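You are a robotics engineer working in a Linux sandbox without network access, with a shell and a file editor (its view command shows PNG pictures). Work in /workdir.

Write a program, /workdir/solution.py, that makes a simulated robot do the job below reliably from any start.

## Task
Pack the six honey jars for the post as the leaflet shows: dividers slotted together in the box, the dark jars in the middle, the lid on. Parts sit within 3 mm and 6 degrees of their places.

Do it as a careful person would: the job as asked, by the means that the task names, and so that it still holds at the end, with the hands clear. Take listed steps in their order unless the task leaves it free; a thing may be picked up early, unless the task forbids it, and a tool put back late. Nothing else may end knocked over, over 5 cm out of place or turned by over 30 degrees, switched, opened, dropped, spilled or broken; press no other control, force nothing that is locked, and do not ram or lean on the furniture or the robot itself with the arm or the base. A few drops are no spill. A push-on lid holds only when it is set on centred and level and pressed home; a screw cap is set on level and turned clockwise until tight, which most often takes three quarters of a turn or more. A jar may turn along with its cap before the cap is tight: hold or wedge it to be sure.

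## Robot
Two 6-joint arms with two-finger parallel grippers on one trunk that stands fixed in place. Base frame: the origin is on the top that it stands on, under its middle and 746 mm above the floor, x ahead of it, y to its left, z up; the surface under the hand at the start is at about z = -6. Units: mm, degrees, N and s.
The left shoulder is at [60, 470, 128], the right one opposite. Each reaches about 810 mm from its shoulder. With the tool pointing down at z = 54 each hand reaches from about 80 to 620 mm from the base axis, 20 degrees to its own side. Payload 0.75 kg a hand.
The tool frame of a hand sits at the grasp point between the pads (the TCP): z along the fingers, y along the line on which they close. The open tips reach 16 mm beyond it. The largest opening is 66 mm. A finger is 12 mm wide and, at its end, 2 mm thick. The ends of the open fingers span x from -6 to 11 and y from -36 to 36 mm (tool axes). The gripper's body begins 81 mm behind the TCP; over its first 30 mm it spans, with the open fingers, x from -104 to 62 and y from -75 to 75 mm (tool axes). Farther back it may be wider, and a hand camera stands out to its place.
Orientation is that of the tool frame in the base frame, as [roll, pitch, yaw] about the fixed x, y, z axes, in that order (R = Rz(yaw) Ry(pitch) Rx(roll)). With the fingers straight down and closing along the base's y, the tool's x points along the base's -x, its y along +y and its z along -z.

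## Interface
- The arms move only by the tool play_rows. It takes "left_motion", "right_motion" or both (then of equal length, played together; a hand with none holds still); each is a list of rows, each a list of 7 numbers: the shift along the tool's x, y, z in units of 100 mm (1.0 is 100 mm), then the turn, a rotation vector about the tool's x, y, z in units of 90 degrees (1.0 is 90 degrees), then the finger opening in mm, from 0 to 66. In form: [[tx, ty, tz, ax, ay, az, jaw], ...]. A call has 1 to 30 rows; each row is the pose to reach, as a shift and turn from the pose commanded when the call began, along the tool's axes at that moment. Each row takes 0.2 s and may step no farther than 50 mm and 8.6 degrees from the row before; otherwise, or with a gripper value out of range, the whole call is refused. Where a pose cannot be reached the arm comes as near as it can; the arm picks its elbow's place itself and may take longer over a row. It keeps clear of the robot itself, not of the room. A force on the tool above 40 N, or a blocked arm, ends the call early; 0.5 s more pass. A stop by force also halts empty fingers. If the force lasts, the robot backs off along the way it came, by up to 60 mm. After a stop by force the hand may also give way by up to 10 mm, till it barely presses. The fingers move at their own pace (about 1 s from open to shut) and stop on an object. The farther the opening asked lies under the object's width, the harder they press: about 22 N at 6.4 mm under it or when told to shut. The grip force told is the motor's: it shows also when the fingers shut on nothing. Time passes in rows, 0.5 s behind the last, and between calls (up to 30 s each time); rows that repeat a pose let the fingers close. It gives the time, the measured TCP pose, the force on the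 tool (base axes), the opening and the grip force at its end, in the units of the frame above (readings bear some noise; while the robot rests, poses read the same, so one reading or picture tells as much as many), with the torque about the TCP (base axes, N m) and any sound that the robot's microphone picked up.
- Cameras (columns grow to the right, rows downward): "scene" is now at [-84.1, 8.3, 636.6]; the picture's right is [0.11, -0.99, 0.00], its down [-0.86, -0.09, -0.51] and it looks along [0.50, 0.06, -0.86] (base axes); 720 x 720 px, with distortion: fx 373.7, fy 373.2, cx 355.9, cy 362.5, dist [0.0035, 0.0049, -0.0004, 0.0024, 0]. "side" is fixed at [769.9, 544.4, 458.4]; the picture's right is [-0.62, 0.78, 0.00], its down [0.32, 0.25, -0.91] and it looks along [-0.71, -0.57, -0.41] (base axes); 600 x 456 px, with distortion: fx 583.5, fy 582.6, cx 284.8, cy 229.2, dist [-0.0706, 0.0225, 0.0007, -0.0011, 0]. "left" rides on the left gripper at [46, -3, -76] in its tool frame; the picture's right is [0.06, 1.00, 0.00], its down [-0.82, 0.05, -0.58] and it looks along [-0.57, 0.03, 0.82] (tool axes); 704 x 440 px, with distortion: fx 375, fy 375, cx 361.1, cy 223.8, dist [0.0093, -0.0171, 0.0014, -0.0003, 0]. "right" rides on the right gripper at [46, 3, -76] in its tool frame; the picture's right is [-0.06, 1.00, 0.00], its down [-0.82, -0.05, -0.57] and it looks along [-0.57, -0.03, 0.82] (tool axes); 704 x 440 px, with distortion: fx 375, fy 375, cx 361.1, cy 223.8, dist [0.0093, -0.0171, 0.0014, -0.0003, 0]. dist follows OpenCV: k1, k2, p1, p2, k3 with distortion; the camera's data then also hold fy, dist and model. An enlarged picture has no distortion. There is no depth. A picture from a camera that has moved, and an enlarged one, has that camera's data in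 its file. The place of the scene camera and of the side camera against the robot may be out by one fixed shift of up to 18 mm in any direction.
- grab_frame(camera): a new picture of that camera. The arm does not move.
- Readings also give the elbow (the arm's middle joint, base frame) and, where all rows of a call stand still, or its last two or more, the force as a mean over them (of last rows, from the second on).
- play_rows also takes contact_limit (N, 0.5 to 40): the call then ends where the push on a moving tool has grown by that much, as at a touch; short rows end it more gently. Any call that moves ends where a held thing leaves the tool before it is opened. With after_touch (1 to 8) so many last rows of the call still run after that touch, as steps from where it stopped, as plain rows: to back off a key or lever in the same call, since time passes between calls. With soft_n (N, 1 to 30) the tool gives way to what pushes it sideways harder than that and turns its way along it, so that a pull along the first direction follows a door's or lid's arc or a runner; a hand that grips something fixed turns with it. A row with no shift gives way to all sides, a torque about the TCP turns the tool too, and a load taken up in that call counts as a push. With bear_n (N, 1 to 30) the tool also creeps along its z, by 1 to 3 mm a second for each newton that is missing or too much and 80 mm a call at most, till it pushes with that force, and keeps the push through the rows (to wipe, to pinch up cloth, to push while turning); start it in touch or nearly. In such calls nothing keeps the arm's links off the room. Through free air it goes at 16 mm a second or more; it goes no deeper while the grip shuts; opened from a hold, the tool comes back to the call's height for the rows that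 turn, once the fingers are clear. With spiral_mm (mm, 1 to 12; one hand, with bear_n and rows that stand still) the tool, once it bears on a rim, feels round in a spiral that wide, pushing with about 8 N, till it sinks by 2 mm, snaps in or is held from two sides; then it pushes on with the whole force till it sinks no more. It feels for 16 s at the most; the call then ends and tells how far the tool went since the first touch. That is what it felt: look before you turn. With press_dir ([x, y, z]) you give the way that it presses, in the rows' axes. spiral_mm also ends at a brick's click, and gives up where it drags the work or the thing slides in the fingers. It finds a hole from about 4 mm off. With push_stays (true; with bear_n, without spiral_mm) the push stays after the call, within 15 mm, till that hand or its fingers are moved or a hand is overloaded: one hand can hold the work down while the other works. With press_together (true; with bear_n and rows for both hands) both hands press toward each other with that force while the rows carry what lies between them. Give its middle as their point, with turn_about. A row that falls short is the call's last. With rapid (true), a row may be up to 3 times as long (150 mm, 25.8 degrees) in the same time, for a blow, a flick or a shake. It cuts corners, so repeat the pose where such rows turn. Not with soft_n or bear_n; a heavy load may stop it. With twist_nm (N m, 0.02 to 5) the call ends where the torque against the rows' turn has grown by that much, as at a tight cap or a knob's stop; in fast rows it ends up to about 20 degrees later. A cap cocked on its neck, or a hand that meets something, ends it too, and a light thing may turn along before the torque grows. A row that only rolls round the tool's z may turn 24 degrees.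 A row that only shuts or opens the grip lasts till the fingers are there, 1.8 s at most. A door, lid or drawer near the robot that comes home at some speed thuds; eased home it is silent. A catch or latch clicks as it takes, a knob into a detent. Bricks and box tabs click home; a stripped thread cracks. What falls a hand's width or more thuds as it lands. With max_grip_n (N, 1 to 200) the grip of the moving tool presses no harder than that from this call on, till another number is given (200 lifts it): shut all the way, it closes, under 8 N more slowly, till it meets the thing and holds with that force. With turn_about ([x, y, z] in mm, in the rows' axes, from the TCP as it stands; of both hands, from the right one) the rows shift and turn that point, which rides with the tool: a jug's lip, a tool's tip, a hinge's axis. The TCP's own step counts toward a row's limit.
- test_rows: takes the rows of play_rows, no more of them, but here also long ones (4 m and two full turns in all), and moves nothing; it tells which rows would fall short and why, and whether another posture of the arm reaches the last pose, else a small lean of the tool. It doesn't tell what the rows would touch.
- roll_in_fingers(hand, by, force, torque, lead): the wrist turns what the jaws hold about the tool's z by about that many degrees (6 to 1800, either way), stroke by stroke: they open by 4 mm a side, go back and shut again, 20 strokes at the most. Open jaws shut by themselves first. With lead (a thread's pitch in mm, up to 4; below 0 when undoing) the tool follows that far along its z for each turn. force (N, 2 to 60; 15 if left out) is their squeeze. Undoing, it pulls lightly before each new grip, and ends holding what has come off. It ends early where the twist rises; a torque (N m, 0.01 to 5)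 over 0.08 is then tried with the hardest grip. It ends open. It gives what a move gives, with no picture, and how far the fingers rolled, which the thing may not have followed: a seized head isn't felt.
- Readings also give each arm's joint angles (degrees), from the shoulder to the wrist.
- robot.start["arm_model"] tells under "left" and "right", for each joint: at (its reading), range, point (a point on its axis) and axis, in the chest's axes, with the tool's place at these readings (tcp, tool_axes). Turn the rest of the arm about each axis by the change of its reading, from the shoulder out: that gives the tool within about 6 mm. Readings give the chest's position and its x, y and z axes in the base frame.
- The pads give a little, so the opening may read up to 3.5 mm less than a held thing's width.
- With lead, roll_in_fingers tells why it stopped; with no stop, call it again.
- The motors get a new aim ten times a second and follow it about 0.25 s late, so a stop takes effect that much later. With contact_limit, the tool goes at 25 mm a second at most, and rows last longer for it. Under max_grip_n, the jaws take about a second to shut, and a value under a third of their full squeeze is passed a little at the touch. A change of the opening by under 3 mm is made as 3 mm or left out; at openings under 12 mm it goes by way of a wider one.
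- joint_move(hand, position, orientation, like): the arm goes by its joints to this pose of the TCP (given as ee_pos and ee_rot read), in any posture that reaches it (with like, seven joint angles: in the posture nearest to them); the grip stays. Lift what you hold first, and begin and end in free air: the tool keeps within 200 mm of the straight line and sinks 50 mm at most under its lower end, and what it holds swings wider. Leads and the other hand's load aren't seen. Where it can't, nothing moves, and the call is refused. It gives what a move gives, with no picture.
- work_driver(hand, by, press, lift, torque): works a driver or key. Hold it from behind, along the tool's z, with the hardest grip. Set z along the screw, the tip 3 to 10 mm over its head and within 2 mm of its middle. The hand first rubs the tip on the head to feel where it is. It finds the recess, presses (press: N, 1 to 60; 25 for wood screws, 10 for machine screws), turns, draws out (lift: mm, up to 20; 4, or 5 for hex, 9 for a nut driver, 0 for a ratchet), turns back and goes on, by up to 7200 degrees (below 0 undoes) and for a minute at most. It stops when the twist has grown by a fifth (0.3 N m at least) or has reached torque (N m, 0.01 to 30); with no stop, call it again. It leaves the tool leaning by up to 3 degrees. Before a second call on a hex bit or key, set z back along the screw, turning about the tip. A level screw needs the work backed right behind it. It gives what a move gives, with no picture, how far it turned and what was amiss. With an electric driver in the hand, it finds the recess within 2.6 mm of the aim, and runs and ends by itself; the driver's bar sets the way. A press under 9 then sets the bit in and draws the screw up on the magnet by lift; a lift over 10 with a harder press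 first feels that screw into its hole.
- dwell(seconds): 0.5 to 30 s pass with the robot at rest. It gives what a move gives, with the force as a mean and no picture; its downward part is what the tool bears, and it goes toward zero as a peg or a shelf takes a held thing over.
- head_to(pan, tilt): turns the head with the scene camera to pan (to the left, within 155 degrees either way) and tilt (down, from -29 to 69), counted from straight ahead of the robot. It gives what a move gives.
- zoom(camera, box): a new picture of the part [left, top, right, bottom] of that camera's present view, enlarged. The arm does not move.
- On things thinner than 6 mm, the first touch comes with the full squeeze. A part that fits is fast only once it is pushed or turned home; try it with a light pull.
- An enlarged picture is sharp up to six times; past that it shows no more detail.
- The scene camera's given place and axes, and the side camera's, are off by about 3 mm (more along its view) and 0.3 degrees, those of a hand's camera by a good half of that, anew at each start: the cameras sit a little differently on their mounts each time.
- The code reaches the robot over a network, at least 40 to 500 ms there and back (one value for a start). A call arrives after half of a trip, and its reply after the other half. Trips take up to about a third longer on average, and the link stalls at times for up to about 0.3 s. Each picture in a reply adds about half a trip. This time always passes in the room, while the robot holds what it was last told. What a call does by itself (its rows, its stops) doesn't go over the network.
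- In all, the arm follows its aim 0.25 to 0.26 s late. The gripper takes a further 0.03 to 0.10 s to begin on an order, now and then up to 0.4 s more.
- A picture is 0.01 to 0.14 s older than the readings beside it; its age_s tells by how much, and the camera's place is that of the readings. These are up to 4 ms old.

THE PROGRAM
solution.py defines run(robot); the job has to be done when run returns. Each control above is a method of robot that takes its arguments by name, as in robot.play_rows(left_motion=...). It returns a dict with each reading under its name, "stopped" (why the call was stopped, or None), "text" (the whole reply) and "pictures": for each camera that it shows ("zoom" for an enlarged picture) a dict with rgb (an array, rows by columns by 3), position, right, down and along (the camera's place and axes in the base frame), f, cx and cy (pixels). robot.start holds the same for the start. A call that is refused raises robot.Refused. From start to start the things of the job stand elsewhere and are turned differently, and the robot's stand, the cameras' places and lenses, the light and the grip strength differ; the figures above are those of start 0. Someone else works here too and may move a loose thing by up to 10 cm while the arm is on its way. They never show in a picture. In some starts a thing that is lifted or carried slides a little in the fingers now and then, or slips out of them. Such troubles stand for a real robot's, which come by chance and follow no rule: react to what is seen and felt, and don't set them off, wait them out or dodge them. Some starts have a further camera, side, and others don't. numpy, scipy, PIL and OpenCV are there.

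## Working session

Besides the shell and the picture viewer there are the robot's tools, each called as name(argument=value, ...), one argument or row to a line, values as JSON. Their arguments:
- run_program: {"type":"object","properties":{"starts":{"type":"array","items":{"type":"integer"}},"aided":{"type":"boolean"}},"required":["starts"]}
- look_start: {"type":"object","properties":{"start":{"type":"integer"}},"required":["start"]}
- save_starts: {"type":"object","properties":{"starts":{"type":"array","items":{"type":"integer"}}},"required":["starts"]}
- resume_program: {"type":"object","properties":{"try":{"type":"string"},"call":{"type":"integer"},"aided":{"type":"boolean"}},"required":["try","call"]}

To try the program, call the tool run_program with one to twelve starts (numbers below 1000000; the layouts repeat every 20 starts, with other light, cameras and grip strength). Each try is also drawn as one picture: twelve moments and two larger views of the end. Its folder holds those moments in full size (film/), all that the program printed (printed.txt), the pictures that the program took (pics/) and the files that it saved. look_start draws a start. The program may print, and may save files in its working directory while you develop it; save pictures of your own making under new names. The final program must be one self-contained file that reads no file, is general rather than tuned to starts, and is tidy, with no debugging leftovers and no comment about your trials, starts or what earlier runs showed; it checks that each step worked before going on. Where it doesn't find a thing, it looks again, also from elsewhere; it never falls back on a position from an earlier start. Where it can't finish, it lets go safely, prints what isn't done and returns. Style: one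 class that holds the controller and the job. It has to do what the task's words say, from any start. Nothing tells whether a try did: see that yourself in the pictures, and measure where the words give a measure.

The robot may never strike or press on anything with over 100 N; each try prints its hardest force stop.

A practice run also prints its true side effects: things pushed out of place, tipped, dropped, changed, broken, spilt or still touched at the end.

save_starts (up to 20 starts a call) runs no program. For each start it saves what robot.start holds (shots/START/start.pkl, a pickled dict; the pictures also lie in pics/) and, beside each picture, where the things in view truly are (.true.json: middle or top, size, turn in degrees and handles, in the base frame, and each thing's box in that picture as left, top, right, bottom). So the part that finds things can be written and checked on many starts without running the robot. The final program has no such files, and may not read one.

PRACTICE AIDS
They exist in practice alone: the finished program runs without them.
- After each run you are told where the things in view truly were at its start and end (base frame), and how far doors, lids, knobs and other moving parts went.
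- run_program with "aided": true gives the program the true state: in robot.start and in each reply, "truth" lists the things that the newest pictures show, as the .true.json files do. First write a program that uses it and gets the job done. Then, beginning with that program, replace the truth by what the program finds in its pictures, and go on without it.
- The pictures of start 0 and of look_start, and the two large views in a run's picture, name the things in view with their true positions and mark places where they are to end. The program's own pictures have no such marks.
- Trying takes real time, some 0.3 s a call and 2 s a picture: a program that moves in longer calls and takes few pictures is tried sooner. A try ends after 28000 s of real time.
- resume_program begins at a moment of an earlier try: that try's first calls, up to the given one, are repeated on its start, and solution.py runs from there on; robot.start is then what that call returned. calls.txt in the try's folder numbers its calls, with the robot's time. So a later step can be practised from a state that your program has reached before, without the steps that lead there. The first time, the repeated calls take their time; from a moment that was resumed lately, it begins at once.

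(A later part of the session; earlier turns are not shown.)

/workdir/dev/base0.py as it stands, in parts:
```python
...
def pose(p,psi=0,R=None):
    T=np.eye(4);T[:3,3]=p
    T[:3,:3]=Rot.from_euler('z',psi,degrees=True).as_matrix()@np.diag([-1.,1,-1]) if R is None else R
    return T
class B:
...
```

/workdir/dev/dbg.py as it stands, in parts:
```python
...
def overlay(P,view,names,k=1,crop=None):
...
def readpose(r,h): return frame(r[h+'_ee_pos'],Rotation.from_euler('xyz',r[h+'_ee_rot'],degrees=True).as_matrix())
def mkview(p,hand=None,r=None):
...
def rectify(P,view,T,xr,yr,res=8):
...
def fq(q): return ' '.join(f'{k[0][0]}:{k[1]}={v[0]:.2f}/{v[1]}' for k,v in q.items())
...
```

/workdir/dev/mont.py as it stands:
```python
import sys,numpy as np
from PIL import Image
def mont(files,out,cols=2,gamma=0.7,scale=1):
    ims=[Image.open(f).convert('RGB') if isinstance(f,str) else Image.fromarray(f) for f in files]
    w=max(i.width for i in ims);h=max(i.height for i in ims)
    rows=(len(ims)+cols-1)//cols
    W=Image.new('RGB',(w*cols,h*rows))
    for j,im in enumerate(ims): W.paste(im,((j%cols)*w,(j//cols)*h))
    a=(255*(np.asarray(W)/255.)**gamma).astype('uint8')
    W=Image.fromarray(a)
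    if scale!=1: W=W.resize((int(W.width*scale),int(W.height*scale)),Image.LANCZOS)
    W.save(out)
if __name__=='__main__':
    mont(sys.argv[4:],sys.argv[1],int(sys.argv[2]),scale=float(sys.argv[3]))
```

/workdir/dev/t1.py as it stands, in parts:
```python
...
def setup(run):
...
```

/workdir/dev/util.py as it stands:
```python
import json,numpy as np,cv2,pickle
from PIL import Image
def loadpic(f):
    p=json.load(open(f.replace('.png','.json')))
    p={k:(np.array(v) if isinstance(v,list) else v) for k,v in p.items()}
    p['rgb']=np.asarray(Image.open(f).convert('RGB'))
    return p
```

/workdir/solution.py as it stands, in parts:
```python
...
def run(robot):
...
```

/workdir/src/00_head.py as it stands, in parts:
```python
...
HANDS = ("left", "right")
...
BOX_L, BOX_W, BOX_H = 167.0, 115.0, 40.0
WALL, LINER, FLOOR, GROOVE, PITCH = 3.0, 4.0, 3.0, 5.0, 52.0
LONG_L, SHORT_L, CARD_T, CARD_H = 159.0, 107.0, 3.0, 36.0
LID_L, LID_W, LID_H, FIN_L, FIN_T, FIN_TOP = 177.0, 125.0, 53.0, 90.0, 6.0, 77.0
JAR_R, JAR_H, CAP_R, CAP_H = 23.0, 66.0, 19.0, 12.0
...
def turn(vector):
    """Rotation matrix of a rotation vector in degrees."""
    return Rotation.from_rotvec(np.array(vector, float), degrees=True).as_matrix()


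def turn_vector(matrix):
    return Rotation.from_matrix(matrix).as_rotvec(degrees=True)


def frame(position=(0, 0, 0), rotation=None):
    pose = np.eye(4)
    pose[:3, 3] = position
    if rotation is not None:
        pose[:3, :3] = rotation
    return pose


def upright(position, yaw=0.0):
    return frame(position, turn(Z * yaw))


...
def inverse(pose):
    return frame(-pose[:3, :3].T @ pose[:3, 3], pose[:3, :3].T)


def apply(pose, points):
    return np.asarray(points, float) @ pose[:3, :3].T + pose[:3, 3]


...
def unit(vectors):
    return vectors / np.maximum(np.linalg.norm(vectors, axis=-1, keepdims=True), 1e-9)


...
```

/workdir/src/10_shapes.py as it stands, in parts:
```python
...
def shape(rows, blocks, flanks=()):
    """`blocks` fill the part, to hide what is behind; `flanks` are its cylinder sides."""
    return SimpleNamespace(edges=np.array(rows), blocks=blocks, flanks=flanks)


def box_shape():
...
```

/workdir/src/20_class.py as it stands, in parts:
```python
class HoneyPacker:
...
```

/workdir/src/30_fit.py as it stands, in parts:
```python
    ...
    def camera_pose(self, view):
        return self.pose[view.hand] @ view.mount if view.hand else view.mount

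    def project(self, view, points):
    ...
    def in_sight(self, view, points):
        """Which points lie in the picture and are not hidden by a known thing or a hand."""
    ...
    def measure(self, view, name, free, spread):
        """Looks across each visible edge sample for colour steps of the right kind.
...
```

View /workdir/pics/m1.png

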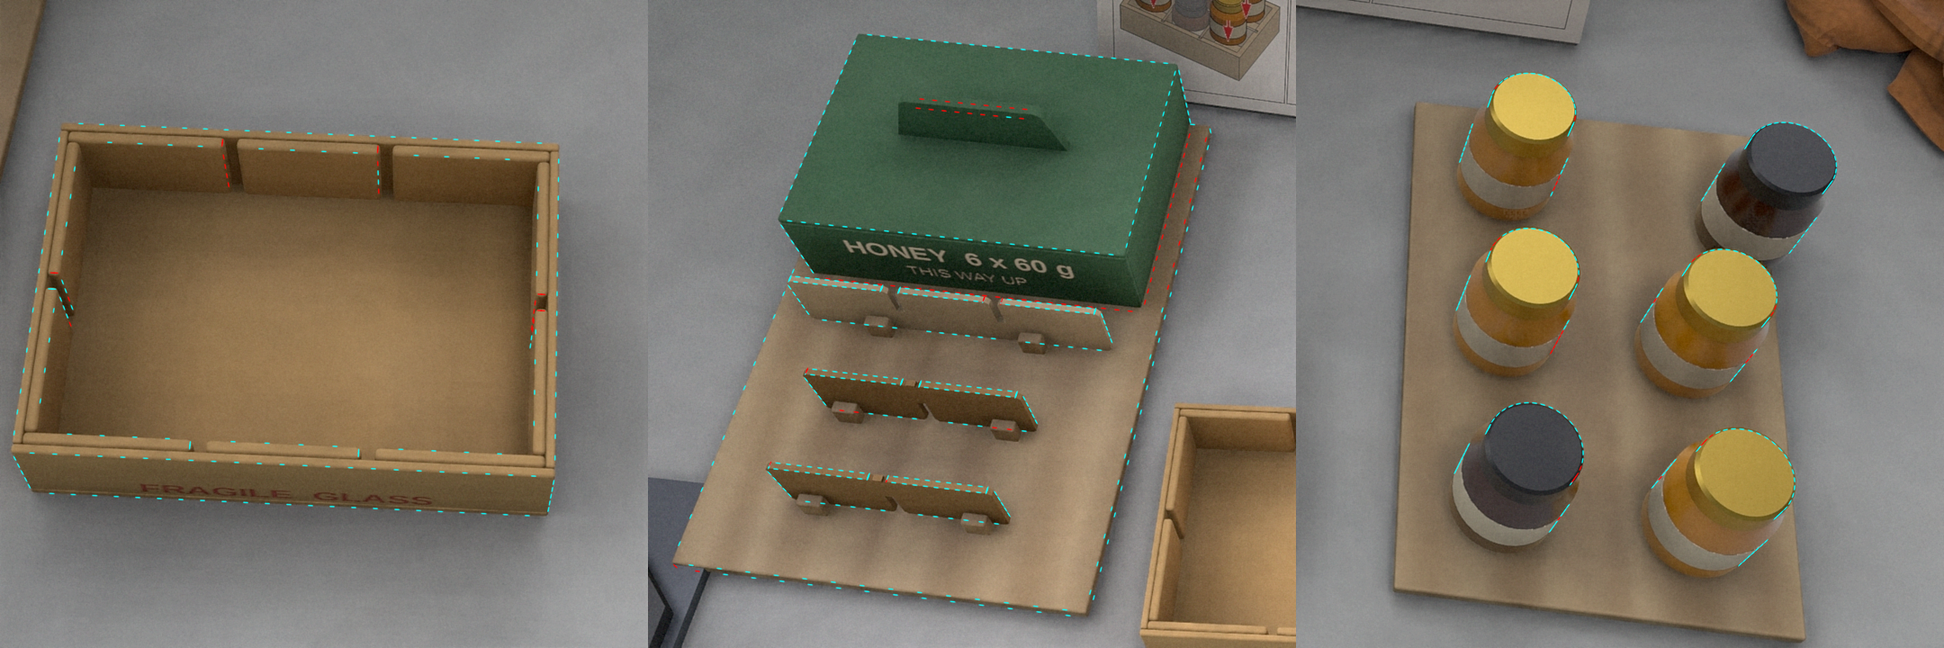

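```bash
cd /workdir/dev; sed -i 's/177.0, 125.0, 53.0/177.0, 125.0, 49.0/' ../src/00_head.py; python3 t1.py | grep lid; cat > t2.py <<'EOF'
from t1 import *
P,L=setup('004_start0');P.pose=pickle.load(open('/workdir/runs/004_start0/poses.pkl','rb'))
vb,vr,vj=[mkview(l['pic']) for l in L[1:4]]
V=frame(rotation=turn(X*90))
a=rectify(P,vb,P.pose['box']@frame([0,0,40]),(-45,90),(40,62),11)
a2=rectify(P,vb,P.pose['box']@frame([0,0,40]),(-45,90),(-62,-45),11)
b=rectify(P,vr,P.pose['lid']@frame([0,-3,0])@V,(-67.5,67.5),(42,88),11)
vs=mkview(loadpic('/workdir/runs/002_start0/pics/013_zoom.png'))
js=[n for n in P.pose if n[:4] in('ligh','dark')]
P.pose['cam']=np.eye(4)@frame([250,-170,30]);vs.hand='cam';vs.mount=inverse(P.pose['cam'])@vs.mount
print(fq(P.fit([(vs,js)],{'cam':[10,10,10,.3,.3,.3]},100)),P.pose['cam'][:3,3])
e=P.camera_pose(vs)[:3,3]-P.pose['light3'][:3,3];az=np.degrees(np.arctan2(e[1],e[0]))
T=upright(P.pose['light3'][:3,3],az+90)
c=rectify(P,vs,T@V,(-30,30),(-15,80),8)
d=rectify(P,vs,T@frame([0,-23,0])@V,(-30,30),(-15,80),8)
d2=rectify(P,vs,T@frame([0,-19,0])@V,(-30,30),(-15,80),8)
row=np.hstack([c,d,d2]);row=np.pad(row,((0,0),(0,a.shape[1]-row.shape[1]),(0,0)))
mont([np.vstack([a,a2,b,row])],'/workdir/pics/m1.png',1,.8,.8)
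EOF
python3 t2.py
cat > t3.py <<'EOF'
from t1 import *
out=[]
for run in('004_start0','004_start2','004_start7'):
    P,L=setup(run);T0=dict(P.pose);P.pose=pickle.load(open(f'/workdir/runs/{run}/poses.pkl','rb'));sh=P.pose['box'][:3,3]-T0['box'][:3,3]
    names=list(P.pose);ims=[];prev={}
    for l in L[4:]:
        h=l['cam'];v=mkview(l['pic'],h,l['r']);R=frame(sh)@readpose(l['r'],h)
        P.pose[h]=R
        if h in prev: P.pose[h]=frame(R[:3,3]+prev[h][:3],turn(prev[h][3:])@R[:3,:3])
        q=P.fit([(v,names)],{h:[7,7,7,2.5,2.5,2.5]},60)
        e=np.r_[P.pose[h][:3,3]-R[:3,3],turn_vector(P.pose[h][:3,:3]@R[:3,:3].T)]
        n=sum(x[1] for x in q.values());fr=n/max(1,sum(x[1]/max(x[0],1e-6) for x in q.values()))
        if fr>.6:prev[h]=e
        print(run[4:],h[0],'%.2f'%fr,n,e.round(1),np.array(l['r'][h+'_joint angles'])[[0,1,3,4,5,6]].round(0))
        out.append(dict(run=run,h=h,fr=fr,T=P.pose[h].copy(),R=R,r=l['r'],cmd=l['cmd'][h],cov=P.covariance[h]))
        ims.append(overlay(P,v,names))
    if run=='004_start0':mont([ims[i] for i in(0,3,6,9,14,21)],'/workdir/pics/m2.png',2,.8)
pickle.dump(out,open('cal.pkl','wb'))
EOF
time python3 t3.py | sed 's/  */ /g'
```

```text
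   s:lid=0.99/151 [1.87 0.14 0.68] -90.84 [-0.56 88.94 -1.21]
   s:lid=0.98/150 [ 0.18 -0.03 -0.11] -91.83 [-0.5  88.84 -1.56]
   s:lid=0.83/127 [-0.15  0.28  0.37] -82.96 [ 0.19 88.18  0.07]
c:light1=0.97/38 c:light2=0.83/30 c:light3=0.92/36 c:light4=0.97/34 c:dark1=0.74/29 c:dark2=0.89/34 [ 250.72 -168.91   31.33]
start0 l 0.88 354 [ 0.7 1.7 2.4 -0.1 -0.9 1. ] [ 34. -18. 127. 4. 70. -50.]
start0 l 0.88 475 [ 1.6 1.4 2.2 -0. -0.8 0.9] [ 33. -20. 131. 11. 63. -72.]
start0 l 0.92 343 [ 0.6 0.7 2.2 -0.3 -1. 0.7] [ 45. -14. 120. -4. 77. -38.]
start0 l 0.93 466 [ 0.7 0.9 1.9 -0. -1. 0.8] [ 35. -21. 118. 2. 79. -52.]
start0 l 0.95 450 [ 1.1 0.7 2.8 -0.2 -1. 0.9] [ 37. -18. 118. 0. 82. -56.]
start0 l 0.90 196 [-0.3 0.2 1.1 -0.1 -1.1 0.8] [ 68. 14. 87. 1. 87. -46.]
start0 l 0.93 190 [-0.7 -1.1 1.8 -0.1 -1.1 0.6] [ 71. 9. 98. -1. 81. -25.]
start0 l 0.91 177 [ 0. -0.6 0.7 -0.5 -0.5 0.7] [ 79. 10. 90. -7. 82. -36.]
start0 l 0.90 265 [-1.3 -0.2 0.9 -0.4 -0.7 0.6] [76. 6. 95. -2. 82. -6.]
start0 l 0.90 206 [-0.3 -0.9 0.6 -0.5 -0.7 0.7] [ 77. 10. 84. -4. 91. -36.]
start0 l 0.93 201 [-1.2 -1.9 1.2 -0.1 -1.1 0.6] [ 75. 9. 90. -3. 92. -19.]
start0 l 0.89 237 [-3. -0.4 1.2 -0.3 -0.7 0.6] [79. 9. 96. -5. 81. 34.]
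start0 l 0.90 269 [-1.1 -0.2 0.1 -0.4 -0.8 0.9] [ 71. 13. 79. 4. 91. -18.]
start0 l 0.94 256 [-0.4 -0.9 1.5 -0.6 -0.6 0.7] [ 77. 5. 91. -5. 83. -25.]
start0 r 0.82 464 [-7.4 3.8 0.6 2.8 0.2 -2.4] [ 57. -12. 113. -2. 75. -32.]
start0 r 0.80 484 [-6.3 4.3 1.4 2.7 -0.4 -2.4] [ 51. -8. 106. 5. 81. -54.]
start0 r 0.82 294 [-6.5 3.8 0.8 2.8 0.4 -2.3] [ 56. -8. 114. -4. 72. -26.]
start0 r 0.80 359 [-6.4 4. 1.1 2.4 -0.2 -2.5] [ 54. -8. 114. 6. 76. -24.]
start0 r 0.86 498 [-6.4 3.6 1.1 2.7 -0.1 -2.5] [ 51. -8. 111. 5. 74. -42.]
start0 r 0.92 238 [-5.4 4.2 -0.6 2.4 1.2 -1.2] [ 79. 41. 35. -4. 104. -46.]
start0 r 0.90 414 [-6.6 4. -0.5 2.4 1. -1.3] [ 80. 32. 53. -8. 96. -12.]
start0 r 0.89 389 [-6.6 3.8 -0.8 2.3 0.9 -1.3] [ 81. 42. 34. -2. 106. 21.]
start0 r 0.92 418 [-6.2 4.2 1. 2.4 0.8 -1.9] [ 75. 26. 61. 6. 92. -15.]
start0 r 0.85 380 [-6.5 3.3 -0.5 2.5 1.5 -1.4] [ 79. 27. 60. -9. 86. -25.]
start0 r 0.91 373 [-6. 4.1 -0.4 2.5 0.9 -1.7] [78. 36. 50. 1. 96. -9.]
start0 r 0.95 306 [-7.4 4.5 0.6 2.2 1. -1.6] [80. 30. 55. 0. 91. 56.]
start0 r 0.89 379 [-6.5 3.7 -0.2 2.5 1.1 -2. ] [80. 27. 71. -3. 80. -6.]
start0 r 0.88 363 [-6.6 3.7 -1.3 2.5 0.9 -1.6] [79. 32. 56. -4. 97. -6.]
start2 l 0.89 400 [-0.2 -7.1 0.6 -0.9 -3.8 -3.4] [ 45. -16. 126. 3. 69. -40.]
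start2 l 0.85 457 [-0.8 -7.8 1.6 -0.7 -4.2 -3.2] [ 45. -19. 130. 9. 61. -59.]
start2 l 0.91 393 [-1.1 -9.5 0.4 -1.5 -3.1 -3.8] [ 54. -11. 117. -3. 77. -28.]
start2 l 0.91 511 [-0. -8. 1.2 -0.6 -3.8 -3.2] [ 46. -19. 116. 2. 78. -41.]
start2 l 0.91 441 [-0.5 -8.1 0.1 -1.1 -3.6 -3.3] [ 47. -16. 116. 1. 82. -46.]
start2 l 0.87 199 [ -4.1 -12.8 -0.1 -2.2 -2.8 -3. ] [ 65. 34. 53. 0. 100. -49.]
start2 l 0.94 176 [ -4. -13.1 0.3 -2.1 -2.7 -3.4] [ 66. 27. 72. -2. 89. -30.]
start2 l 0.92 188 [ -5.2 -13.5 2.4 -2.3 -2.6 -3.3] [ 73. 29. 61. -7. 91. -44.]
start2 l 0.94 312 [ -3.8 -13.1 1.5 -2.3 -2.6 -3.3] [ 71. 24. 69. -2. 90. -12.]
start2 l 0.95 210 [ -5.2 -13. 1.4 -2.4 -2.6 -2.9] [ 72. 30. 52. -5. 101. -42.]
start2 l 0.95 258 [ -3.9 -13.1 0.2 -2.3 -2.3 -3.2] [ 70. 28. 62. -4. 101. -24.]
start2 l 0.88 252 [ -4.6 -13.4 1.3 -2.3 -2.1 -3.6] [75. 27. 70. -5. 89. 29.]
start2 l 0.94 251 [ -4.2 -12.6 0.4 -2.4 -3. -2.3] [ 67. 36. 42. 4. 105. -21.]
start2 l 0.93 244 [ -4.6 -13.5 2.7 -2.2 -2.8 -3.2] [ 72. 24. 64. -5. 90. -31.]
start2 r 0.87 384 [ 7.6 -3.6 1.9 -3.2 -2.6 5.8] [ 47. -11. 113. -1. 75. -43.]
start2 r 0.87 437 [ 7.2 -4.1 -0.2 -3.1 -2.6 5.7] [ 41. -6. 105. 5. 82. -64.]
start2 r 0.85 251 [ 7.1 -2.8 2.6 -3.3 -2.3 6.4] [ 45. -6. 114. -3. 72. -37.]
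start2 r 0.86 306 [ 6.7 -4.5 0.2 -2.7 -2.4 6.3] [ 44. -6. 114. 5. 77. -34.]
start2 r 0.88 415 [ 6.6 -4.3 -0.4 -3.1 -2.5 6.1] [ 41. -6. 109. 6. 76. -52.]
start2 r 0.85 346 [ 6.2 0.6 1.3 -2.2 -3.4 5. ] [ 69. 24. 65. -4. 90. -54.]
start2 r 0.91 504 [ 5.5 0.1 2. -2.2 -3.4 5.3] [ 70. 18. 74. -7. 87. -22.]
start2 r 0.92 418 [ 3.9 -0.7 0.9 -1.6 -3.3 5.2] [74. 22. 67. -3. 92. 16.]
start2 r 0.87 486 [ 6. -1.6 -1.5 -1.8 -3.5 5.3] [ 64. 16. 77. 6. 87. -27.]
start2 r 0.89 474 [ 6. 0.3 2. -2.5 -3.7 5.4] [ 69. 15. 80. -8. 78. -34.]
start2 r 0.93 376 [ 6.1 -0.6 0.2 -1.7 -3.3 5.6] [ 69. 22. 73. 1. 88. -19.]
start2 r 0.92 279 [ 2.5 -0.3 -0.7 -1.6 -3.8 5.3] [71. 16. 77. 1. 84. 47.]
start2 r 0.95 327 [ 5.7 -0.6 0.7 -2. -3.3 6.1] [ 70. 16. 88. -3. 74. -17.]
start2 r 0.96 312 [ 6. -0.3 1.7 -1.9 -3. 5.6] [ 70. 20. 77. -5. 88. -15.]
start7 l 0.88 321 [ 1.2 0.1 -1.7 1.7 -1.6 -2.1] [ 41. -5. 114. 4. 70. -43.]
start7 l 0.84 400 [ 0.3 -0.1 -2.6 1.7 -1.6 -2.2] [ 41. -7. 118. 10. 62. -64.]
start7 l 0.90 330 [ 2.2 -0.8 -1.1 1.5 -1.7 -1.9] [ 49. -0. 105. -4. 78. -34.]
start7 l 0.87 432 [ 1.2 -0.1 -1.5 1.7 -1.7 -1.7] [ 42. -7. 105. 2. 79. -44.]
start7 l 0.85 381 [ 1.5 0.1 -1.5 1.6 -1.7 -1.7] [ 43. -5. 105. 1. 82. -49.]
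start7 l 0.89 235 [-1.8 -1.7 -2.9 1.3 -2. -0.5] [ 60. 54. 15. 0. 117. -52.]
start7 l 0.96 184 [ 0.5 -2. -2.2 1.2 -2.1 -1.5] [ 61. 36. 57. -2. 95. -33.]
start7 l 0.90 227 [ 0.4 -2.5 -1.9 1.1 -2. -1.1] [ 67. 38. 44. -7. 98. -48.]
start7 l 0.89 286 [ 0.8 -2.7 -2.3 1.1 -2. -1.3] [ 65. 33. 55. -2. 94. -15.]
start7 l 0.93 261 [-0.5 -2.7 -2.3 1. -1.9 -0.7] [ 66. 42. 30. -5. 110. -46.]
start7 l 0.91 214 [-0.3 -2.6 -2.4 1.1 -2.1 -1.1] [ 64. 38. 44. -4. 108. -28.]
start7 l 0.96 204 [ 1. -2.5 -2.4 0.9 -2.3 -1.5] [69. 35. 57. -6. 93. 26.]
start7 l 0.94 311 [-1. -2.2 -3.7 0.9 -1.9 -0.4] [ 63. 50. 17. 2. 115. -14.]
start7 l 0.87 283 [ 0.2 -3.1 -1.7 1.1 -2.2 -1.3] [ 68. 32. 55. -8. 93. -23.]
start7 r 0.86 379 [ 0.8 -2.9 3.5 -2.4 -1.1 3.1] [ 34. -12. 114. -0. 75. -56.]
start7 r 0.93 469 [ 0.8 -3.3 2.9 -2.2 -1.1 3.2] [ 30. -6. 104. 5. 83. -75.]
start7 r 0.88 309 [ 2.4 -2.5 3.5 -2.4 -0.4 3.5] [ 33. -7. 115. -3. 70. -49.]
start7 r 0.86 348 [ 2. -3.2 3.1 -2.1 -0.6 3.4] [ 32. -7. 114. 4. 78. -46.]
start7 r 0.87 440 [ 0.5 -3.4 2. -2.3 -1. 3.3] [ 29. -7. 109. 6. 77. -64.]
start7 r 0.93 387 [ 1.4 -0.5 3.3 -1.7 -1.8 2.8] [ 60. 20. 70. -4. 88. -63.]
start7 r 0.94 454 [ 1. -0.4 3.5 -1.8 -1.8 2.8] [ 60. 15. 79. -7. 84. -31.]
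start7 r 0.96 362 [ 0.6 0.1 2.9 -1.4 -1.7 2.8] [65. 18. 75. -3. 89. 6.]
start7 r 0.90 495 [ 0.7 -1.7 1.6 -1.5 -1.7 3. ] [ 53. 14. 79. 6. 88. -38.]
start7 r 0.92 471 [ 1.1 -0.5 3. -1.9 -1.9 3. ] [ 58. 14. 83. -6. 75. -44.]
start7 r 0.96 373 [ 1. -0.9 2.4 -1.5 -1.7 3.1] [ 59. 19. 77. 0. 87. -29.]
start7 r 0.96 266 [ 0.2 0.2 2.2 -1.5 -1.9 2.9] [61. 12. 82. 2. 83. 37.]
start7 r 0.97 392 [ 1.1 -0.8 2.5 -1.6 -1.7 3.3] [ 59. 12. 92. -2. 73. -28.]
start7 r 0.97 311 [ 1.1 -0.4 3.5 -1.6 -1.6 3. ] [ 59. 16. 82. -6. 86. -25.]
real	0m19.547s
user	0m19.663s
sys	0m0.148s
```

View /workdir/pics/m1.png

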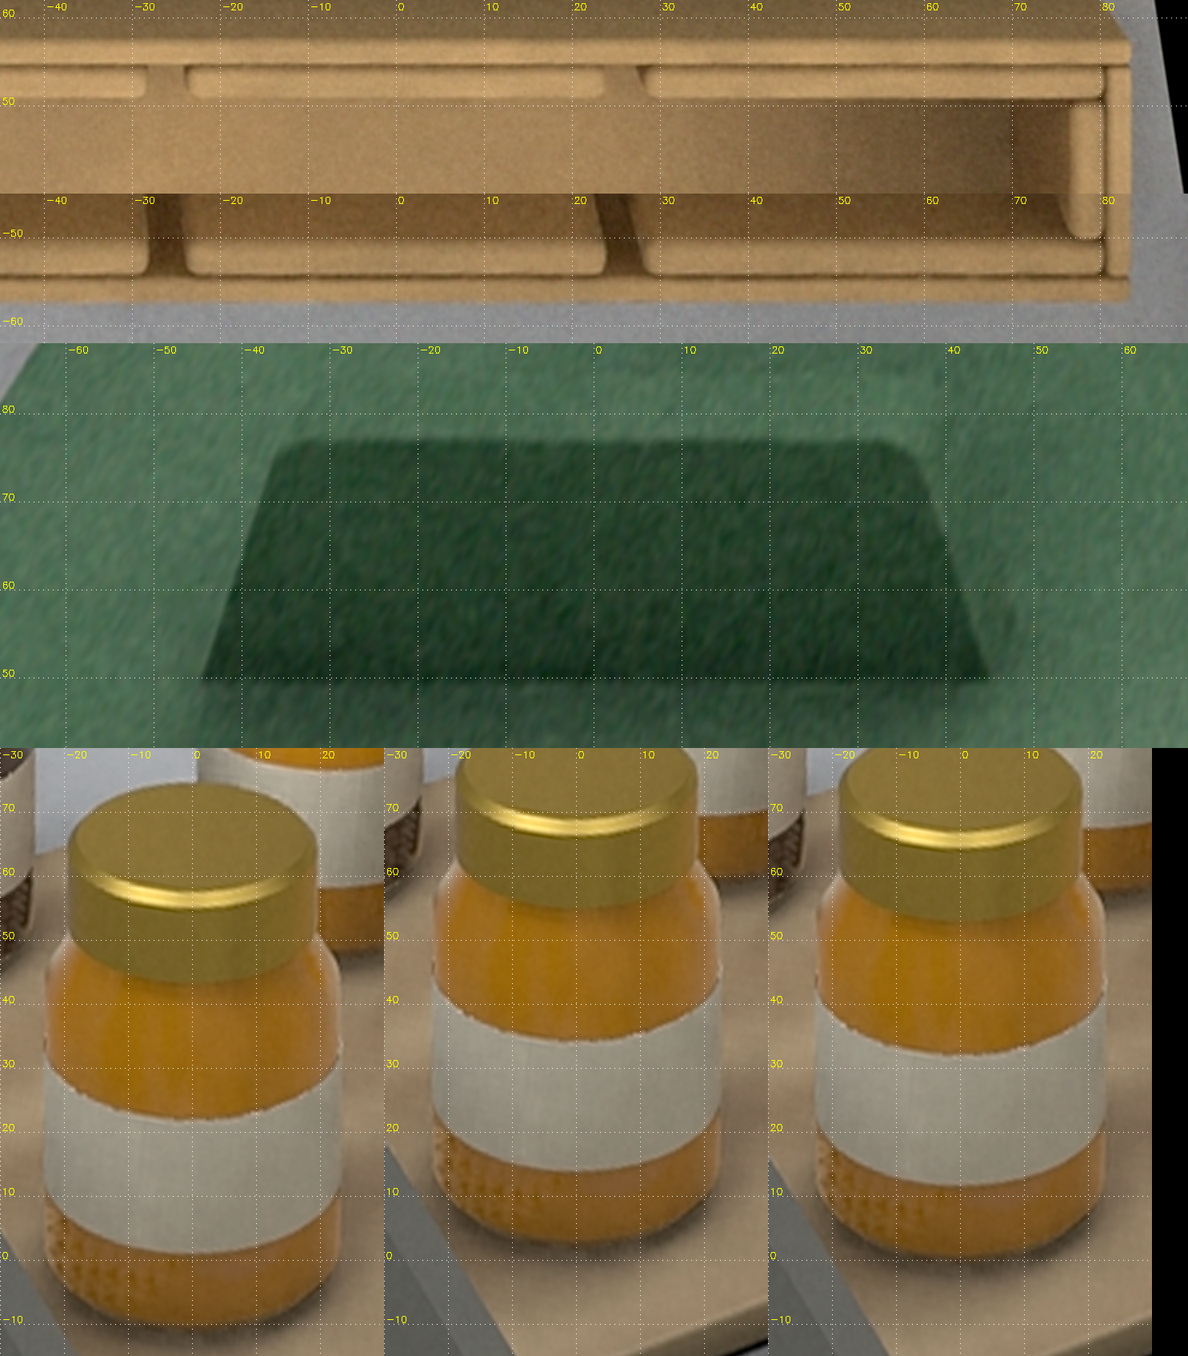

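```bash
cd /workdir/dev; cat > t4.py <<'EOF'
from dbg import *
D=pickle.load(open('cal.pkl','rb'))
IDX=[0,1,3,4,5,6]
def fk(m,q,chest):
    T=frame(chest);ax=[];pt=[]
    for k,i in enumerate(IDX):
        a=unit(np.array(m['axis'][i]));p=np.array(m['point'][i])
        ax.append(T[:3,:3]@a);pt.append(apply(T,p))
        R=turn(a*(q[k]-m['at'][i]));T=T@frame(p-R@p,R)
    T=T@frame(m['tcp'],Rotation.from_matrix(np.array(m['tool_axes']).T).as_matrix())
    ax=np.array(ax);J=np.vstack([np.radians(np.cross(ax,T[:3,3]-pt)).T,ax.T])
    return T,J
def diff(A,B):return np.r_[A[:3,3]-B[:3,3],turn_vector(A[:3,:3]@B[:3,:3].T)]
if __name__=='__main__':
  for run in('004_start0','004_start2','004_start7'):
    s=pickle.load(open(f'/workdir/shots/{run[9:]}/start.pkl','rb'))
    for h in HANDS:
        ds=[d for d in D if d['run']==run and d['h']==h];fe=[];A=[];b=[];A2=[];W=[]
        for d in ds:
            q=np.array(d['r'][h+'_joint angles'])[IDX];T,J=fk(s['arm_model'][h],q,s['chest position'])
            fe.append(diff(readpose(d['r'],h),T))
            lag=np.linalg.solve(J,diff(d['cmd'],readpose(d['r'],h)))
            w=np.linalg.cholesky(np.linalg.inv(d['cov']+np.diag([.2]*3+[.05]*3)**2)).T@np.kron(np.eye(2),T[:3,:3].T)
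            A.append(np.hstack([J,np.eye(6)[:,:3],np.vstack([T[:3,:3],np.zeros((3,3))]),J*J[2]/10,J*np.sign(lag)]));b.append(diff(d['T'],d['R']));W.append(w)
        print(run,h,'fk err',np.abs(fe).max(0))
        for n in(12,18,24):
            pr=np.array([2]*6+[3]*3+[1.5]*3+[1]*6+[.3]*6)[:n]
            M=np.vstack([w@a[:,:n] for w,a in zip(W,A)]+[np.diag(1/pr)]);y=np.r_[np.concatenate([w@x for w,x in zip(W,b)]),np.zeros(n)]
            x=np.linalg.lstsq(M,y,rcond=None)[0];r=np.array([bb-a[:,:n]@x for a,bb in zip(A,b)])
            print('  ',n,'res',r.std(0),'chi',round(np.sum((M@x-y)**2)),*(x.reshape(-1,6) if n==24 else []))
EOF
python3 t4.py | sed 's/  */ /g'
cat > t5.py <<'EOF'
from t1 import *
from t4 import fk,diff,IDX
P,L=setup('004_start0');T0=dict(P.pose);P.pose=pickle.load(open(f'/workdir/runs/004_start0/poses.pkl','rb'));sh=P.pose['box'][:3,3]-T0['box'][:3,3]
L=[l for l in pickle.load(open(f'/workdir/runs/003_start0/log.pkl','rb')) if l.get('cam')=='left'][3:]
h='left';E=None
for l in L:
    v=mkview(l['pic'],h,l['r']);v.clear[200:]=0;R=frame(sh)@readpose(l['r'],h)
    P.pose[h]=R if E is None else R@E
    q=P.fit([(v,['box'])],{h:[2,2,2,1,1,1] if E is None else [1,1,1,.03,.03,.2]},20)
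    if E is None:E=inverse(R)@P.pose[h]
    print(l['cmd'][h][:2,3],diff(P.pose[h],R)[[0,1,2,5]],end=' | ')
EOF
sed -i 's/3.0, 4.0, 3.0, 5.0, 52.0/3.0, 4.0, 3.0, 4.2, 52.0/' ../src/00_head.py; python3 t5.py | sed 's/  */ /g'
```

```text
004_start0 left fk err [0.49 0.49 0.59 0.12 0.07 0.08]
 12 res [0.35 0.58 0.43 0.18 0.13 0.08] chi 221
 18 res [0.3 0.57 0.34 0.15 0.13 0.08] chi 144
 24 res [0.29 0.53 0.35 0.15 0.12 0.07] chi 131 [ 0.44 -0.54 0.49 -0.49 -1.16 1.32] [-0.73 0.44 2.79 2.15 0.44 -1.35] [ 0. -1.08 0.2 -0.23 0.44 -0. ] [-0.02 -0.02 -0.02 -0.04 0.01 -0. ]
004_start0 right fk err [0.43 0.62 0.53 0.1 0.09 0.09]
 12 res [0.35 0.34 0.3 0.1 0.18 0.11] chi 203
 18 res [0.29 0.33 0.3 0.1 0.17 0.11] chi 180
 24 res [0.36 0.33 0.29 0.1 0.15 0.1 ] chi 152 [-0.89 -0.54 0.18 1.65 -2.16 0.96] [-10.36 -1.73 1.38 0.16 -0.5 1.31] [-0. -0.46 -0.04 -0.98 -0.02 -0. ] [-0.01 0.02 0. -0.06 -0.05 -0.06]
004_start2 left fk err [0.65 0.33 0.73 0.11 0.06 0.1 ]
 12 res [0.24 0.36 0.25 0.09 0.09 0.06] chi 92
 18 res [0.24 0.37 0.26 0.08 0.08 0.06] chi 86
 24 res [0.23 0.28 0.25 0.09 0.08 0.05] chi 65 [ 0.61 -0.26 0.49 -1.97 -3.31 -2.4 ] [-10.09 -3.69 0.92 -0.4 0.61 -0.54] [-0. 0.01 0.19 -1.24 -0.6 0. ] [ 0.02 -0.01 -0.03 0.01 0.01 -0.05]
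004_start2 right fk err [0.79 0.43 0.51 0.13 0.06 0.07]
 12 res [0.27 0.2 0.24 0.08 0.07 0.05] chi 63
 18 res [0.26 0.2 0.24 0.07 0.07 0.05] chi 58
 24 res [0.26 0.19 0.23 0.07 0.07 0.04] chi 55 [ 1.37 0.62 -0.62 -3.91 0.4 -3.81] [ 1.64 2.13 1.61 2.56 -1.02 -0.37] [ 0. 0.11 -0.3 -0.85 -0.45 0. ] [ 0. -0. 0. -0.01 -0. -0.02]
004_start7 left fk err [0.73 0.37 0.63 0.11 0.11 0.1 ]
 12 res [0.32 0.23 0.24 0.08 0.1 0.05] chi 39
 18 res [0.31 0.24 0.23 0.07 0.1 0.05] chi 38
 24 res [0.28 0.23 0.23 0.07 0.1 0.05] chi 32 [ 0.59 0.26 -0.45 -2.39 0. -0.78] [-2.78 -1.4 -1.11 -0.94 -0.32 0.21] [-0. -0.15 -0.17 0.11 0.34 -0. ] [-0.01 -0. 0.01 0.01 -0. 0.03]
004_start7 right fk err [0.41 0.45 0.6 0.1 0.1 0.09]
 12 res [0.46 0.12 0.21 0.09 0.15 0.03] chi 74
 18 res [0.46 0.16 0.23 0.07 0.15 0.03] chi 59
 24 res [0.46 0.16 0.23 0.07 0.15 0.03] chi 58 [ 0.69 0.94 -1. -2.39 0.59 -2.06] [-1.72 0.84 2.53 1.25 0.52 -0.53] [-0. 0.5 -0.52 -0.43 0.05 -0. ] [-0. -0. 0. 0.02 0. 0.01]
[169. 65.] [-0.7 -0.59 1.03 0.66] | [170. 65.] [-1.05 -0.42 0.61 0.68] | [171. 65.] [-0.71 -0.33 0.74 0.68] | [172. 65.] [-0.9 -0.01 0.54 0.69] | [173. 65.] [-0.94 -0.04 0.72 0.68] | [174. 65.] [-1.05 -0.22 0.58 0.69] | [175. 65.] [-0.93 -0.15 0.69 0.69] | [174. 65.] [-0.84 -0.12 0.68 0.69] | [173. 65.] [-0.84 -0.12 0.67 0.7 ] | [172. 65.] [-0.84 -0.1 0.69 0.7 ] | [171. 65.] [-0.6 -0.35 0.59 0.7 ] | [170. 65.] [-0.71 -0.15 0.56 0.7 ] | [169. 65.] [-0.84 -0.19 0.71 0.68] | [168. 65.] [-0.56 -0.59 0.75 0.72] | [167. 65.] [-0.76 -0.31 0.57 0.7 ] | [166. 65.] [-0.78 -0.3 0.6 0.69] | [165. 65.] [-0.95 -0.33 0.56 0.67] | [166. 65.] [-0.95 -0.32 0.54 0.67] | [167. 65.] [-0.95 -0.31 0.52 0.67] | [168. 65.] [-0.78 -0.16 0.57 0.68] | [169. 65.] [-0.85 -0.25 0.65 0.65] | [169. 66.] [-0.7 -0.21 0.64 0.67] | [169. 67.] [-0.69 -0.2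 0.63 0.68] | [169. 68.] [-0.66 -0.21 0.7 0.68] | [169. 69.] [-0.8 -0.21 0.76 0.69] | [169. 70.] [-0.82 -0.22 0.7 0.7 ] | [169. 71.] [-0.6 -0.14 0.63 0.72] | [169. 70.] [-0.59 -0.18 0.69 0.73] | [169. 69.] [-0.59 -0.19 0.6 0.74] | [169. 68.] [-0.59 -0.19 0.6 0.73] | [169. 67.] [-0.6 -0.2 0.59 0.72] | [169. 66.] [-0.73 -0.06 0.54 0.69] | [169. 65.] [-0.85 -0.25 0.57 0.68] | [169. 64.] [-0.8 -0.04 0.56 0.7 ] | [169. 63.] [-0.72 -0.08 0.63 0.67] | [169. 62.] [-0.65 -0.11 0.71 0.68] | [169. 61.] [-0.82 -0.23 0.51 0.69] | [169. 62.] [-0.8 -0.28 0.51 0.66] | [169. 63.] [-0.8 -0.26 0.5 0.67] | [169. 64.] [-0.8 -0.26 0.59 0.68] | [169. 65.] [-0.7 -0.63 0.69 0.68] | 
```

```bash
cd /workdir/dev
cat > t6.py <<'EOF'
from t4 import *
s=pickle.load(open(f'/workdir/shots/0/start.pkl','rb'));h='left';m=s['arm_model'][h]
def ik(T,q):
    for _ in range(6):
        F,J=fk(m,q,s['chest position']);q=q+np.linalg.solve(J,diff(T,F))
    return q
L=[l for l in pickle.load(open(f'/workdir/runs/003_start0/log.pkl','rb')) if 'pic' not in l and l['tag']]
Q=[];C=[]
for l in L:
    q=np.array(l['r'][h+'_joint angles'])[IDX];Q.append(ik(readpose(l['r'],h),q));C.append(ik(l['cmd'][h],q))
Q=np.array(Q);C=np.array(C)
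np.set_printoptions(precision=3)
print('j1 cmd',C[:21,0]-75);print('j1 q',Q[:21,0]-75)
np.set_printoptions(precision=2)
for j in range(6):
    d=np.diff(Q[:,j]);lag=(C-Q)[1:,j];t=.05 if j in(0,1) else .1
    print(j,'+',lag[d>t],'-',lag[d<-t])
for run in('004_start0','004_start2','004_start7'):
  s=pickle.load(open(f'/workdir/shots/{run[9:]}/start.pkl','rb'))
  for h in HANDS:
    m=s['arm_model'][h];Q=[];C=[];G=[]
    for d in D:
        if d['run']==run and d['h']==h:
            q=np.array(d['r'][h+'_joint angles'])[IDX];Q.append(ik(readpose(d['r'],h),q));C.append(ik(d['cmd'],q));G.append(fk(m,q,s['chest position'])[1][2])
    Q,C,G=map(np.array,(Q,C,G));o=[]
    for j in range(6):
        d=np.diff(Q[:,j]);lag=(C-Q)[1:,j];k=(abs(d)>.5)&(Q[1:,2]>25)
        A=np.c_[np.ones(k.sum()),np.sign(d[k])]
        x=np.linalg.lstsq(A,lag[k],rcond=None)[0];o.append(np.r_[x,(lag[k]-A@x).std()])
    print(run,h,*o)
    if run=='004_start0':print(np.c_[G[1:,1],np.diff(Q[:,1]),(C-Q)[1:,1],np.diff(Q[:,2]),(C-Q)[1:,2]].T)
EOF
python3 t6.py | sed 's/  */ /g'
```

```text
j1 cmd [-0.19 -0.322 -0.453 -0.585 -0.716 -0.847 -0.716 -0.585 -0.453 -0.322 -0.19 -0.058 0.074 0.206 0.338 0.471 0.338 0.206 0.074 -0.058 -0.094]
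j1 q [ 0.168 0.098 -0.188 -0.322 -0.39 -0.562 -0.576 -0.576 -0.589 -0.463 -0.35 -0.195 0.001 0.042 0.224 0.34 0.353 0.353 0.264 0.014 -0.016]
0 + [0.14 0.16 0.14 0.07 0.11 0.13 0.07 0.03] - [-0.42 -0.27 -0.26 -0.33 -0.28 -0.19 -0.07 -0.16 -0.07]
1 + [0.68 0.51 0.75 0.75 0.37] - [ 0.35 -0.65 0.35 -0.04]
2 + [0.04 0.1 0.06 0.6 0.39 0.3 0.22] - [-0.62 -0.66 -0.51 -0.59 -0.67 -0.55]
3 + [0.49] - []
4 + [0.19 0.21 0.23 0.23 0.3 0.25] - [-0.26 -0.16 -0.04 -0.14 -0.1 -0.17 -0.06 -0.09]
5 + [-0.09 -0.07 -0.09 -0.16 0.02 -0.2 ] - [-0.47 -0.47 -0.51 -0.28 -0.38 -0.22]
004_start0 left [-0.15 0.21 0.22] [0.03 0.92 0.35] [-0.26 0.57 0.2 ] [0.21 0.09 0.4 ] [0.13 0.3 0.18] [-0.2 0.17 0.37]
[[ -4.45 -4.63 -4.56 -4.45 -6.97 -6.34 -6.97 -6.55 -6.86 -6.38 -6.59 -7.25 -6.77]
 [ -2.4 6.61 -6.75 2.19 32.03 -4.95 1.23 -4.17 3.85 -0.77 -0.01 4.01 -7.48]
 [ -0.23 1.04 -0.25 1.18 1.05 -1.31 0.8 -0.99 0.91 -1.41 0.83 0.72 -1.12]
 [ 4.44 -11.16 -2.08 -0.22 -30.82 11.64 -8.23 5.09 -11.15 5.59 5.79 -16.29 11.81]
 [ 0.03 -0.71 -0.94 -0.23 -1.11 0.62 -0.73 0.13 -0.85 0.39 0.09 -0.65 0.58]]
004_start0 right [-0.17 0.16 0.08] [-0.84 1.26 0.29] [0.18 0.55 0.4 ] [0.46 0.19 0.2 ] [-0.11 0.26 0.33] [-0.08 0.35 0.19]
[[ -5.52 -5.43 -5.21 -5.56 -9.3 -8.8 -9.19 -8.56 -8.93 -8.96 -8.96 -8.57 -8.6 ]
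 [ 3.81 0.2 0.01 -0.07 48.39 -8.98 10.14 -15.33 0.55 8.53 -5.21 -3.5 5.76]
 [ 1. -0.23 0.19 -0.52 0.28 -2.08 -0.06 -2.13 0.16 0.37 -2.23 -1.99 0.78]
 [ -6.82 7.64 -0.04 -3.04 -75.69 17.84 -19.11 26.64 -0.35 -9.91 4.43 16.3 -15.26]
 [ -0.85 0.74 -0.14 -0.54 0.01 0.69 0.49 1.01 0.51 -0.28 0.82 0.39 -1.02]]
004_start2 left [-0.07 0.18 0.19] [0.12 1.1 0.48] [-0.44 0.72 0.45] [0.27 0.13 0.23] [0.19 0.48 0.25] [0.06 0.21 0.19]
004_start2 right [-0.21 0.18 0.14] [-0.67 1.25 0.25] [-0.1 0.55 0.28] [0.43 0.21 0.26] [-0.02 0.37 0.21] [-0.22 0.24 0.27]
004_start7 left [0.35 0.03 0.8 ] [-53.65 -61.42 85.43] [ 146.2 -165.49 166.47] [ 0.63 -0.61 1.89] [-54.22 -63.11 90.13] [-1.29 -0.09 5.4 ]
004_start7 right [-0.17 0.12 0.17] [-0.43 1.14 0.28] [-0.27 0.63 0.24] [0.52 0.17 0.24] [0.09 0.35 0.2 ] [-0.28 0.26 0.24]
```

```bash
cd /workdir/dev; cat > t7.py <<'EOF'
from t1 import *
from scipy.optimize import least_squares
P,L=setup('004_start0');P.pose={};P.shape={}
V=[]
for i in range(20):
    s=pickle.load(open(f'/workdir/shots/{i}/start.pkl','rb'))
    for h in HANDS: V.append((mkview(s['pictures'][h],h,s),s[h+'_gripper_width'],len(V)))
L=[l for l in pickle.load(open(f'/workdir/runs/003_start0/log.pkl','rb')) if l.get('cam')=='left'][:4]
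for l in L*3: V.append((mkview(l['pic'],'left',l['r']),l['r']['left_gripper_width'],0))
for v,_,_ in V:v.clear[:]=1
P.pose['left']=P.pose['right']=np.eye(4)
print(V[0][0].mount,V[1][0].mount[:3,3],V[4][0].mount[:3,3])
def bp(v,u,w,d,o): return apply(v.mount,np.r_[(np.array([u,w])-v.centre)/v.focal,1]*d)*[1,-1,1]-[0,o/2,0]
v=V[0][0]
for p in[(352,143,99),(190,206,55),(306,440,74),(355,165,104),(200,440,45),(293,219,41),(120,200,41),(55,228,41),(25,290,41),(-10,440,41),(290,440,41)]:print(bp(v,*p,3).round(0),end='')
E=np.array([bp(v,235,135,99,66),bp(v,0,183,66,66),bp(v,241,170,104,66),bp(v,130,440,72,66),bp(v,237,138,99,66),bp(v,241,166,104,66)]);E0=E.copy()
def fshape(E,o):
    rows=[];ids=[]
    for s in(1,-1):
        for k,(f,g) in enumerate(((X,Y),(-Y,-X),(-Y,Z))):
            m=np.array([1,s,1]);a,b=(E[2*k]+[0,o/2,0])*m,(E[2*k+1]+[0,o/2,0])*m
            n=12 if k<2 else 4
            for t in (np.arange(n)+.5)/n: ids.append((s,k,t))
    return ids
ids=fshape(E,0);S=np.array([i[0] for i in ids]);K=np.array([i[1] for i in ids]);Tt=np.array([i[2] for i in ids])[:,None]
def pts(E,o):
    m=np.c_[np.ones(len(S)),S,np.ones(len(S))]
    p=(E[2*K]*(1-Tt)+E[2*K+1]*Tt+[0,o/2,0])*m
    return p,unit(E[2*K+1]-E[2*K])*m*1.0,(np.array([3,8,-15])+[0,o/2,0])*m-p
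off=np.zeros((40,3))
for it in range(4):
    obs=[]
    for v,o,k in V:
        def fe(name,eye):
            p,h,i=pts(E,o);p=apply(P.pose['f'],p);ac=unit(np.cross(p-eye,h));return p,h,ac*np.sign(dot(ac,i))[:,None],np.tile(DARKER/2,(len(p),1))
        P.facing_edges=fe;P.pose['f']=frame()
        q=P.fit([(v,['f'])],{'f':[2,2,2,0,0,0]},30);off[k]=P.pose['f'][:3,3]
        m=P.measure(v,'f',{'f':0},np.array([.5,.5,.5,0,0,0])*(it<2));seen=P.in_sight(v,fe(0,v.mount[:3,3])[0])
        ok=m.weight[:,0]>.5;obs.append((v,o,k,np.where(seen)[0][ok],(m.pixel+m.normal*m.place[:,:1])[ok],m.normal[ok],list(q.values())[0][0]))
    def res(x):
        E=x[:18].reshape(6,3);of=x[18:].reshape(40,3)
        return np.concatenate([dot(P.project(v,pts(E,o)[0][i]+of[k])-px,n) for v,o,k,i,px,n,_ in obs]+[(E-E0).ravel()/3,of.ravel()/3,of.mean(0)*3])
    r=least_squares(res,np.r_[E.ravel(),off.ravel()],loss='soft_l1',f_scale=.5,max_nfev=12)
    E=r.x[:18].reshape(6,3);off=r.x[18:].reshape(40,3);print('\n',np.median(abs(r.fun)),off.mean(0),off.std(0),np.mean([o[-1] for o in obs]))
print(E.round(1).tolist(),off[[0,1,4,5,14,15]],np.array([o[-1] for o in obs]))
EOF
python3 t7.py
cat > t8.py <<'EOF'
from t1 import *
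import json
C={}
for i in range(20):
    s=pickle.load(open(f'/workdir/shots/{i}/start.pkl','rb'));tr=json.load(open(f'/workdir/shots/{i}/pics/000_scene.true.json'))['things']
    P=HoneyPacker(None);v=mkview(s['pictures']['scene']);t=tr[0]
    P.shape['box']=box_shape();T=upright([*t['centre'][:2],t['foot_top_z'][0]],t['yaw']);P.pose['box']=T
    q=P.fit([(v,['box'])],{'box':[10,10,10,.1,.1,1]},60);sh=P.pose['box'][:3,3]-T[:3,3]
    for t in tr:
        if 'yaw' not in t:pts={'shirt':[0,0,30]};T=upright(np.array(t['centre'])+sh)
        else:
            T=upright(np.array([*t['centre'][:2],t['foot_top_z'][0]])+sh,t['yaw']);e=unit(apply(inverse(T),v.mount[:3,3])*[1,1,0])
            pts={'honey gift box':{'boxfloor':[0,0,3],'boxwall':[0,-50*np.sign(e[1]),20],'table':e*115},'green box lid':{'lid':[60,30,49]},'light honey jar':{'lcap':[0,0,66],'label':e*23+Z*24,'lbody':e*22+Z*43},'dark honey jar':{'dcap':[0,0,66],'dbody':e*22+Z*43},'divider board':{'wood':[80,-100,8]},'short card divider':{'short':[20,-1.5,20]},'long card divider':{'long':[0,-1.5,18]}}.get(t['name'],{})
        for k,p in pts.items():
            u=P.project(v,apply(T,p));c=np.log(cv2.getRectSubPix(v.image,(2,2),tuple(u)).mean((0,1))+.04)
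            C.setdefault(k,[]).append([c.mean(),c[0]-c[2],c[1]-c[0]])
for k,c in C.items():print(k,*np.percentile(c,[5,50,95],axis=0).T)
EOF
python3 t8.py
```

```text
[[  0.06  -0.82  -0.57  46.07]
 [  1.     0.05   0.03  -3.07]
 [ -0.    -0.58   0.82 -76.84]
 [  0.     0.     0.     1.  ]] [ 46.53   2.21 -75.4 ] [ 46.17  -3.26 -76.95]
[ 7.  2. 16.][ 15.  25. -30.][-32.   8. -41.][-0.  0. 18.][ -2.  18. -55.][ 23.   8. -43.][ 23.  27. -42.][ 20.  34. -44.][ 14.  36. -47.][  1.  39. -57.][  3.   7. -57.]
 0.333999271950951 [ 0.18 -0.43  0.09] [1.91 0.9  1.63] 0.7551757211771727

 0.30967734832898786 [ 0.   -0.44  0.01] [1.9  0.9  1.53] 0.8176510989010988

 0.21543419582776957 [-0.   -0.44  0.01] [1.91 0.89 1.52] 0.8835851648351648

 0.2213830181489015 [ 0.01 -0.44  0.  ] [1.87 0.89 1.58] 0.5618131868131868
[[4.6, 1.6, 28.6], [7.4, -14.5, 30.6], [-1.5, -0.1, 17.6], [-20.5, 5.1, -35.1], [5.3, 0.1, 17.0], [-2.9, 0.1, 16.7]] [[-2.1  -0.88  2.98]
 [-0.69  0.45 -0.98]
 [ 1.32 -0.85 -1.04]
 [-3.22  0.94  0.8 ]
 [ 0.98  0.37 -1.22]
 [-1.08 -0.42  1.88]] [0.57 0.57 0.55 0.46 0.57 0.57 0.59 0.55 0.57 0.57 0.57 0.55 0.61 0.52 0.55 0.57 0.55 0.52 0.57 0.62 0.57 0.64 0.55 0.54 0.57 0.52 0.55 0.57 0.54 0.59 0.57 0.57 0.59 0.59 0.57 0.57 0.59 0.57 0.57
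 0.55 0.57 0.5  0.55 0.57 0.57 0.5  0.55 0.57 0.57 0.5  0.55 0.57]
boxfloor [-0.09  0.07  0.15] [0.63 0.67 0.72] [-0.27 -0.25 -0.23]
boxwall [-0.84 -0.69 -0.54] [0.83 0.97 1.06] [-0.38 -0.35 -0.29]
table [-0.54  0.24  0.43] [-0.24 -0.08 -0.03] [0.   0.02 0.06]
long [-0.89 -0.73 -0.53] [0.45 0.5  0.59] [-0.21 -0.18 -0.14]
short [-1.3  -1.08 -0.86] [0.82 0.96 1.15] [-0.39 -0.33 -0.28]
lid [-0.85 -0.66 -0.52] [-0.17 -0.13 -0.1 ] [0.38 0.41 0.46]
lcap [0.03 0.34 0.51] [0.97 1.02 1.1 ] [-0.21 -0.18 -0.16]
label [-0.29 -0.09  0.15] [0.2  0.27 0.35] [-0.15 -0.1  -0.07]
lbody [-0.86 -0.53 -0.21] [1.09 1.38 1.88] [-0.49 -0.44 -0.39]
dcap [-1.03 -0.46 -0.16] [-0.17 -0.12 -0.07] [-0.01  0.02  0.05]
dbody [-1.66 -0.98 -0.76] [0.21 0.32 1.  ] [-0.5  -0.23 -0.17]
wood [-0.03  0.1   0.21] [0.36 0.4  0.44] [-0.18 -0.16 -0.15]
shirt [-0.77 -0.45 -0.25] [0.96 1.1  1.24] [-0.53 -0.5  -0.46]
```

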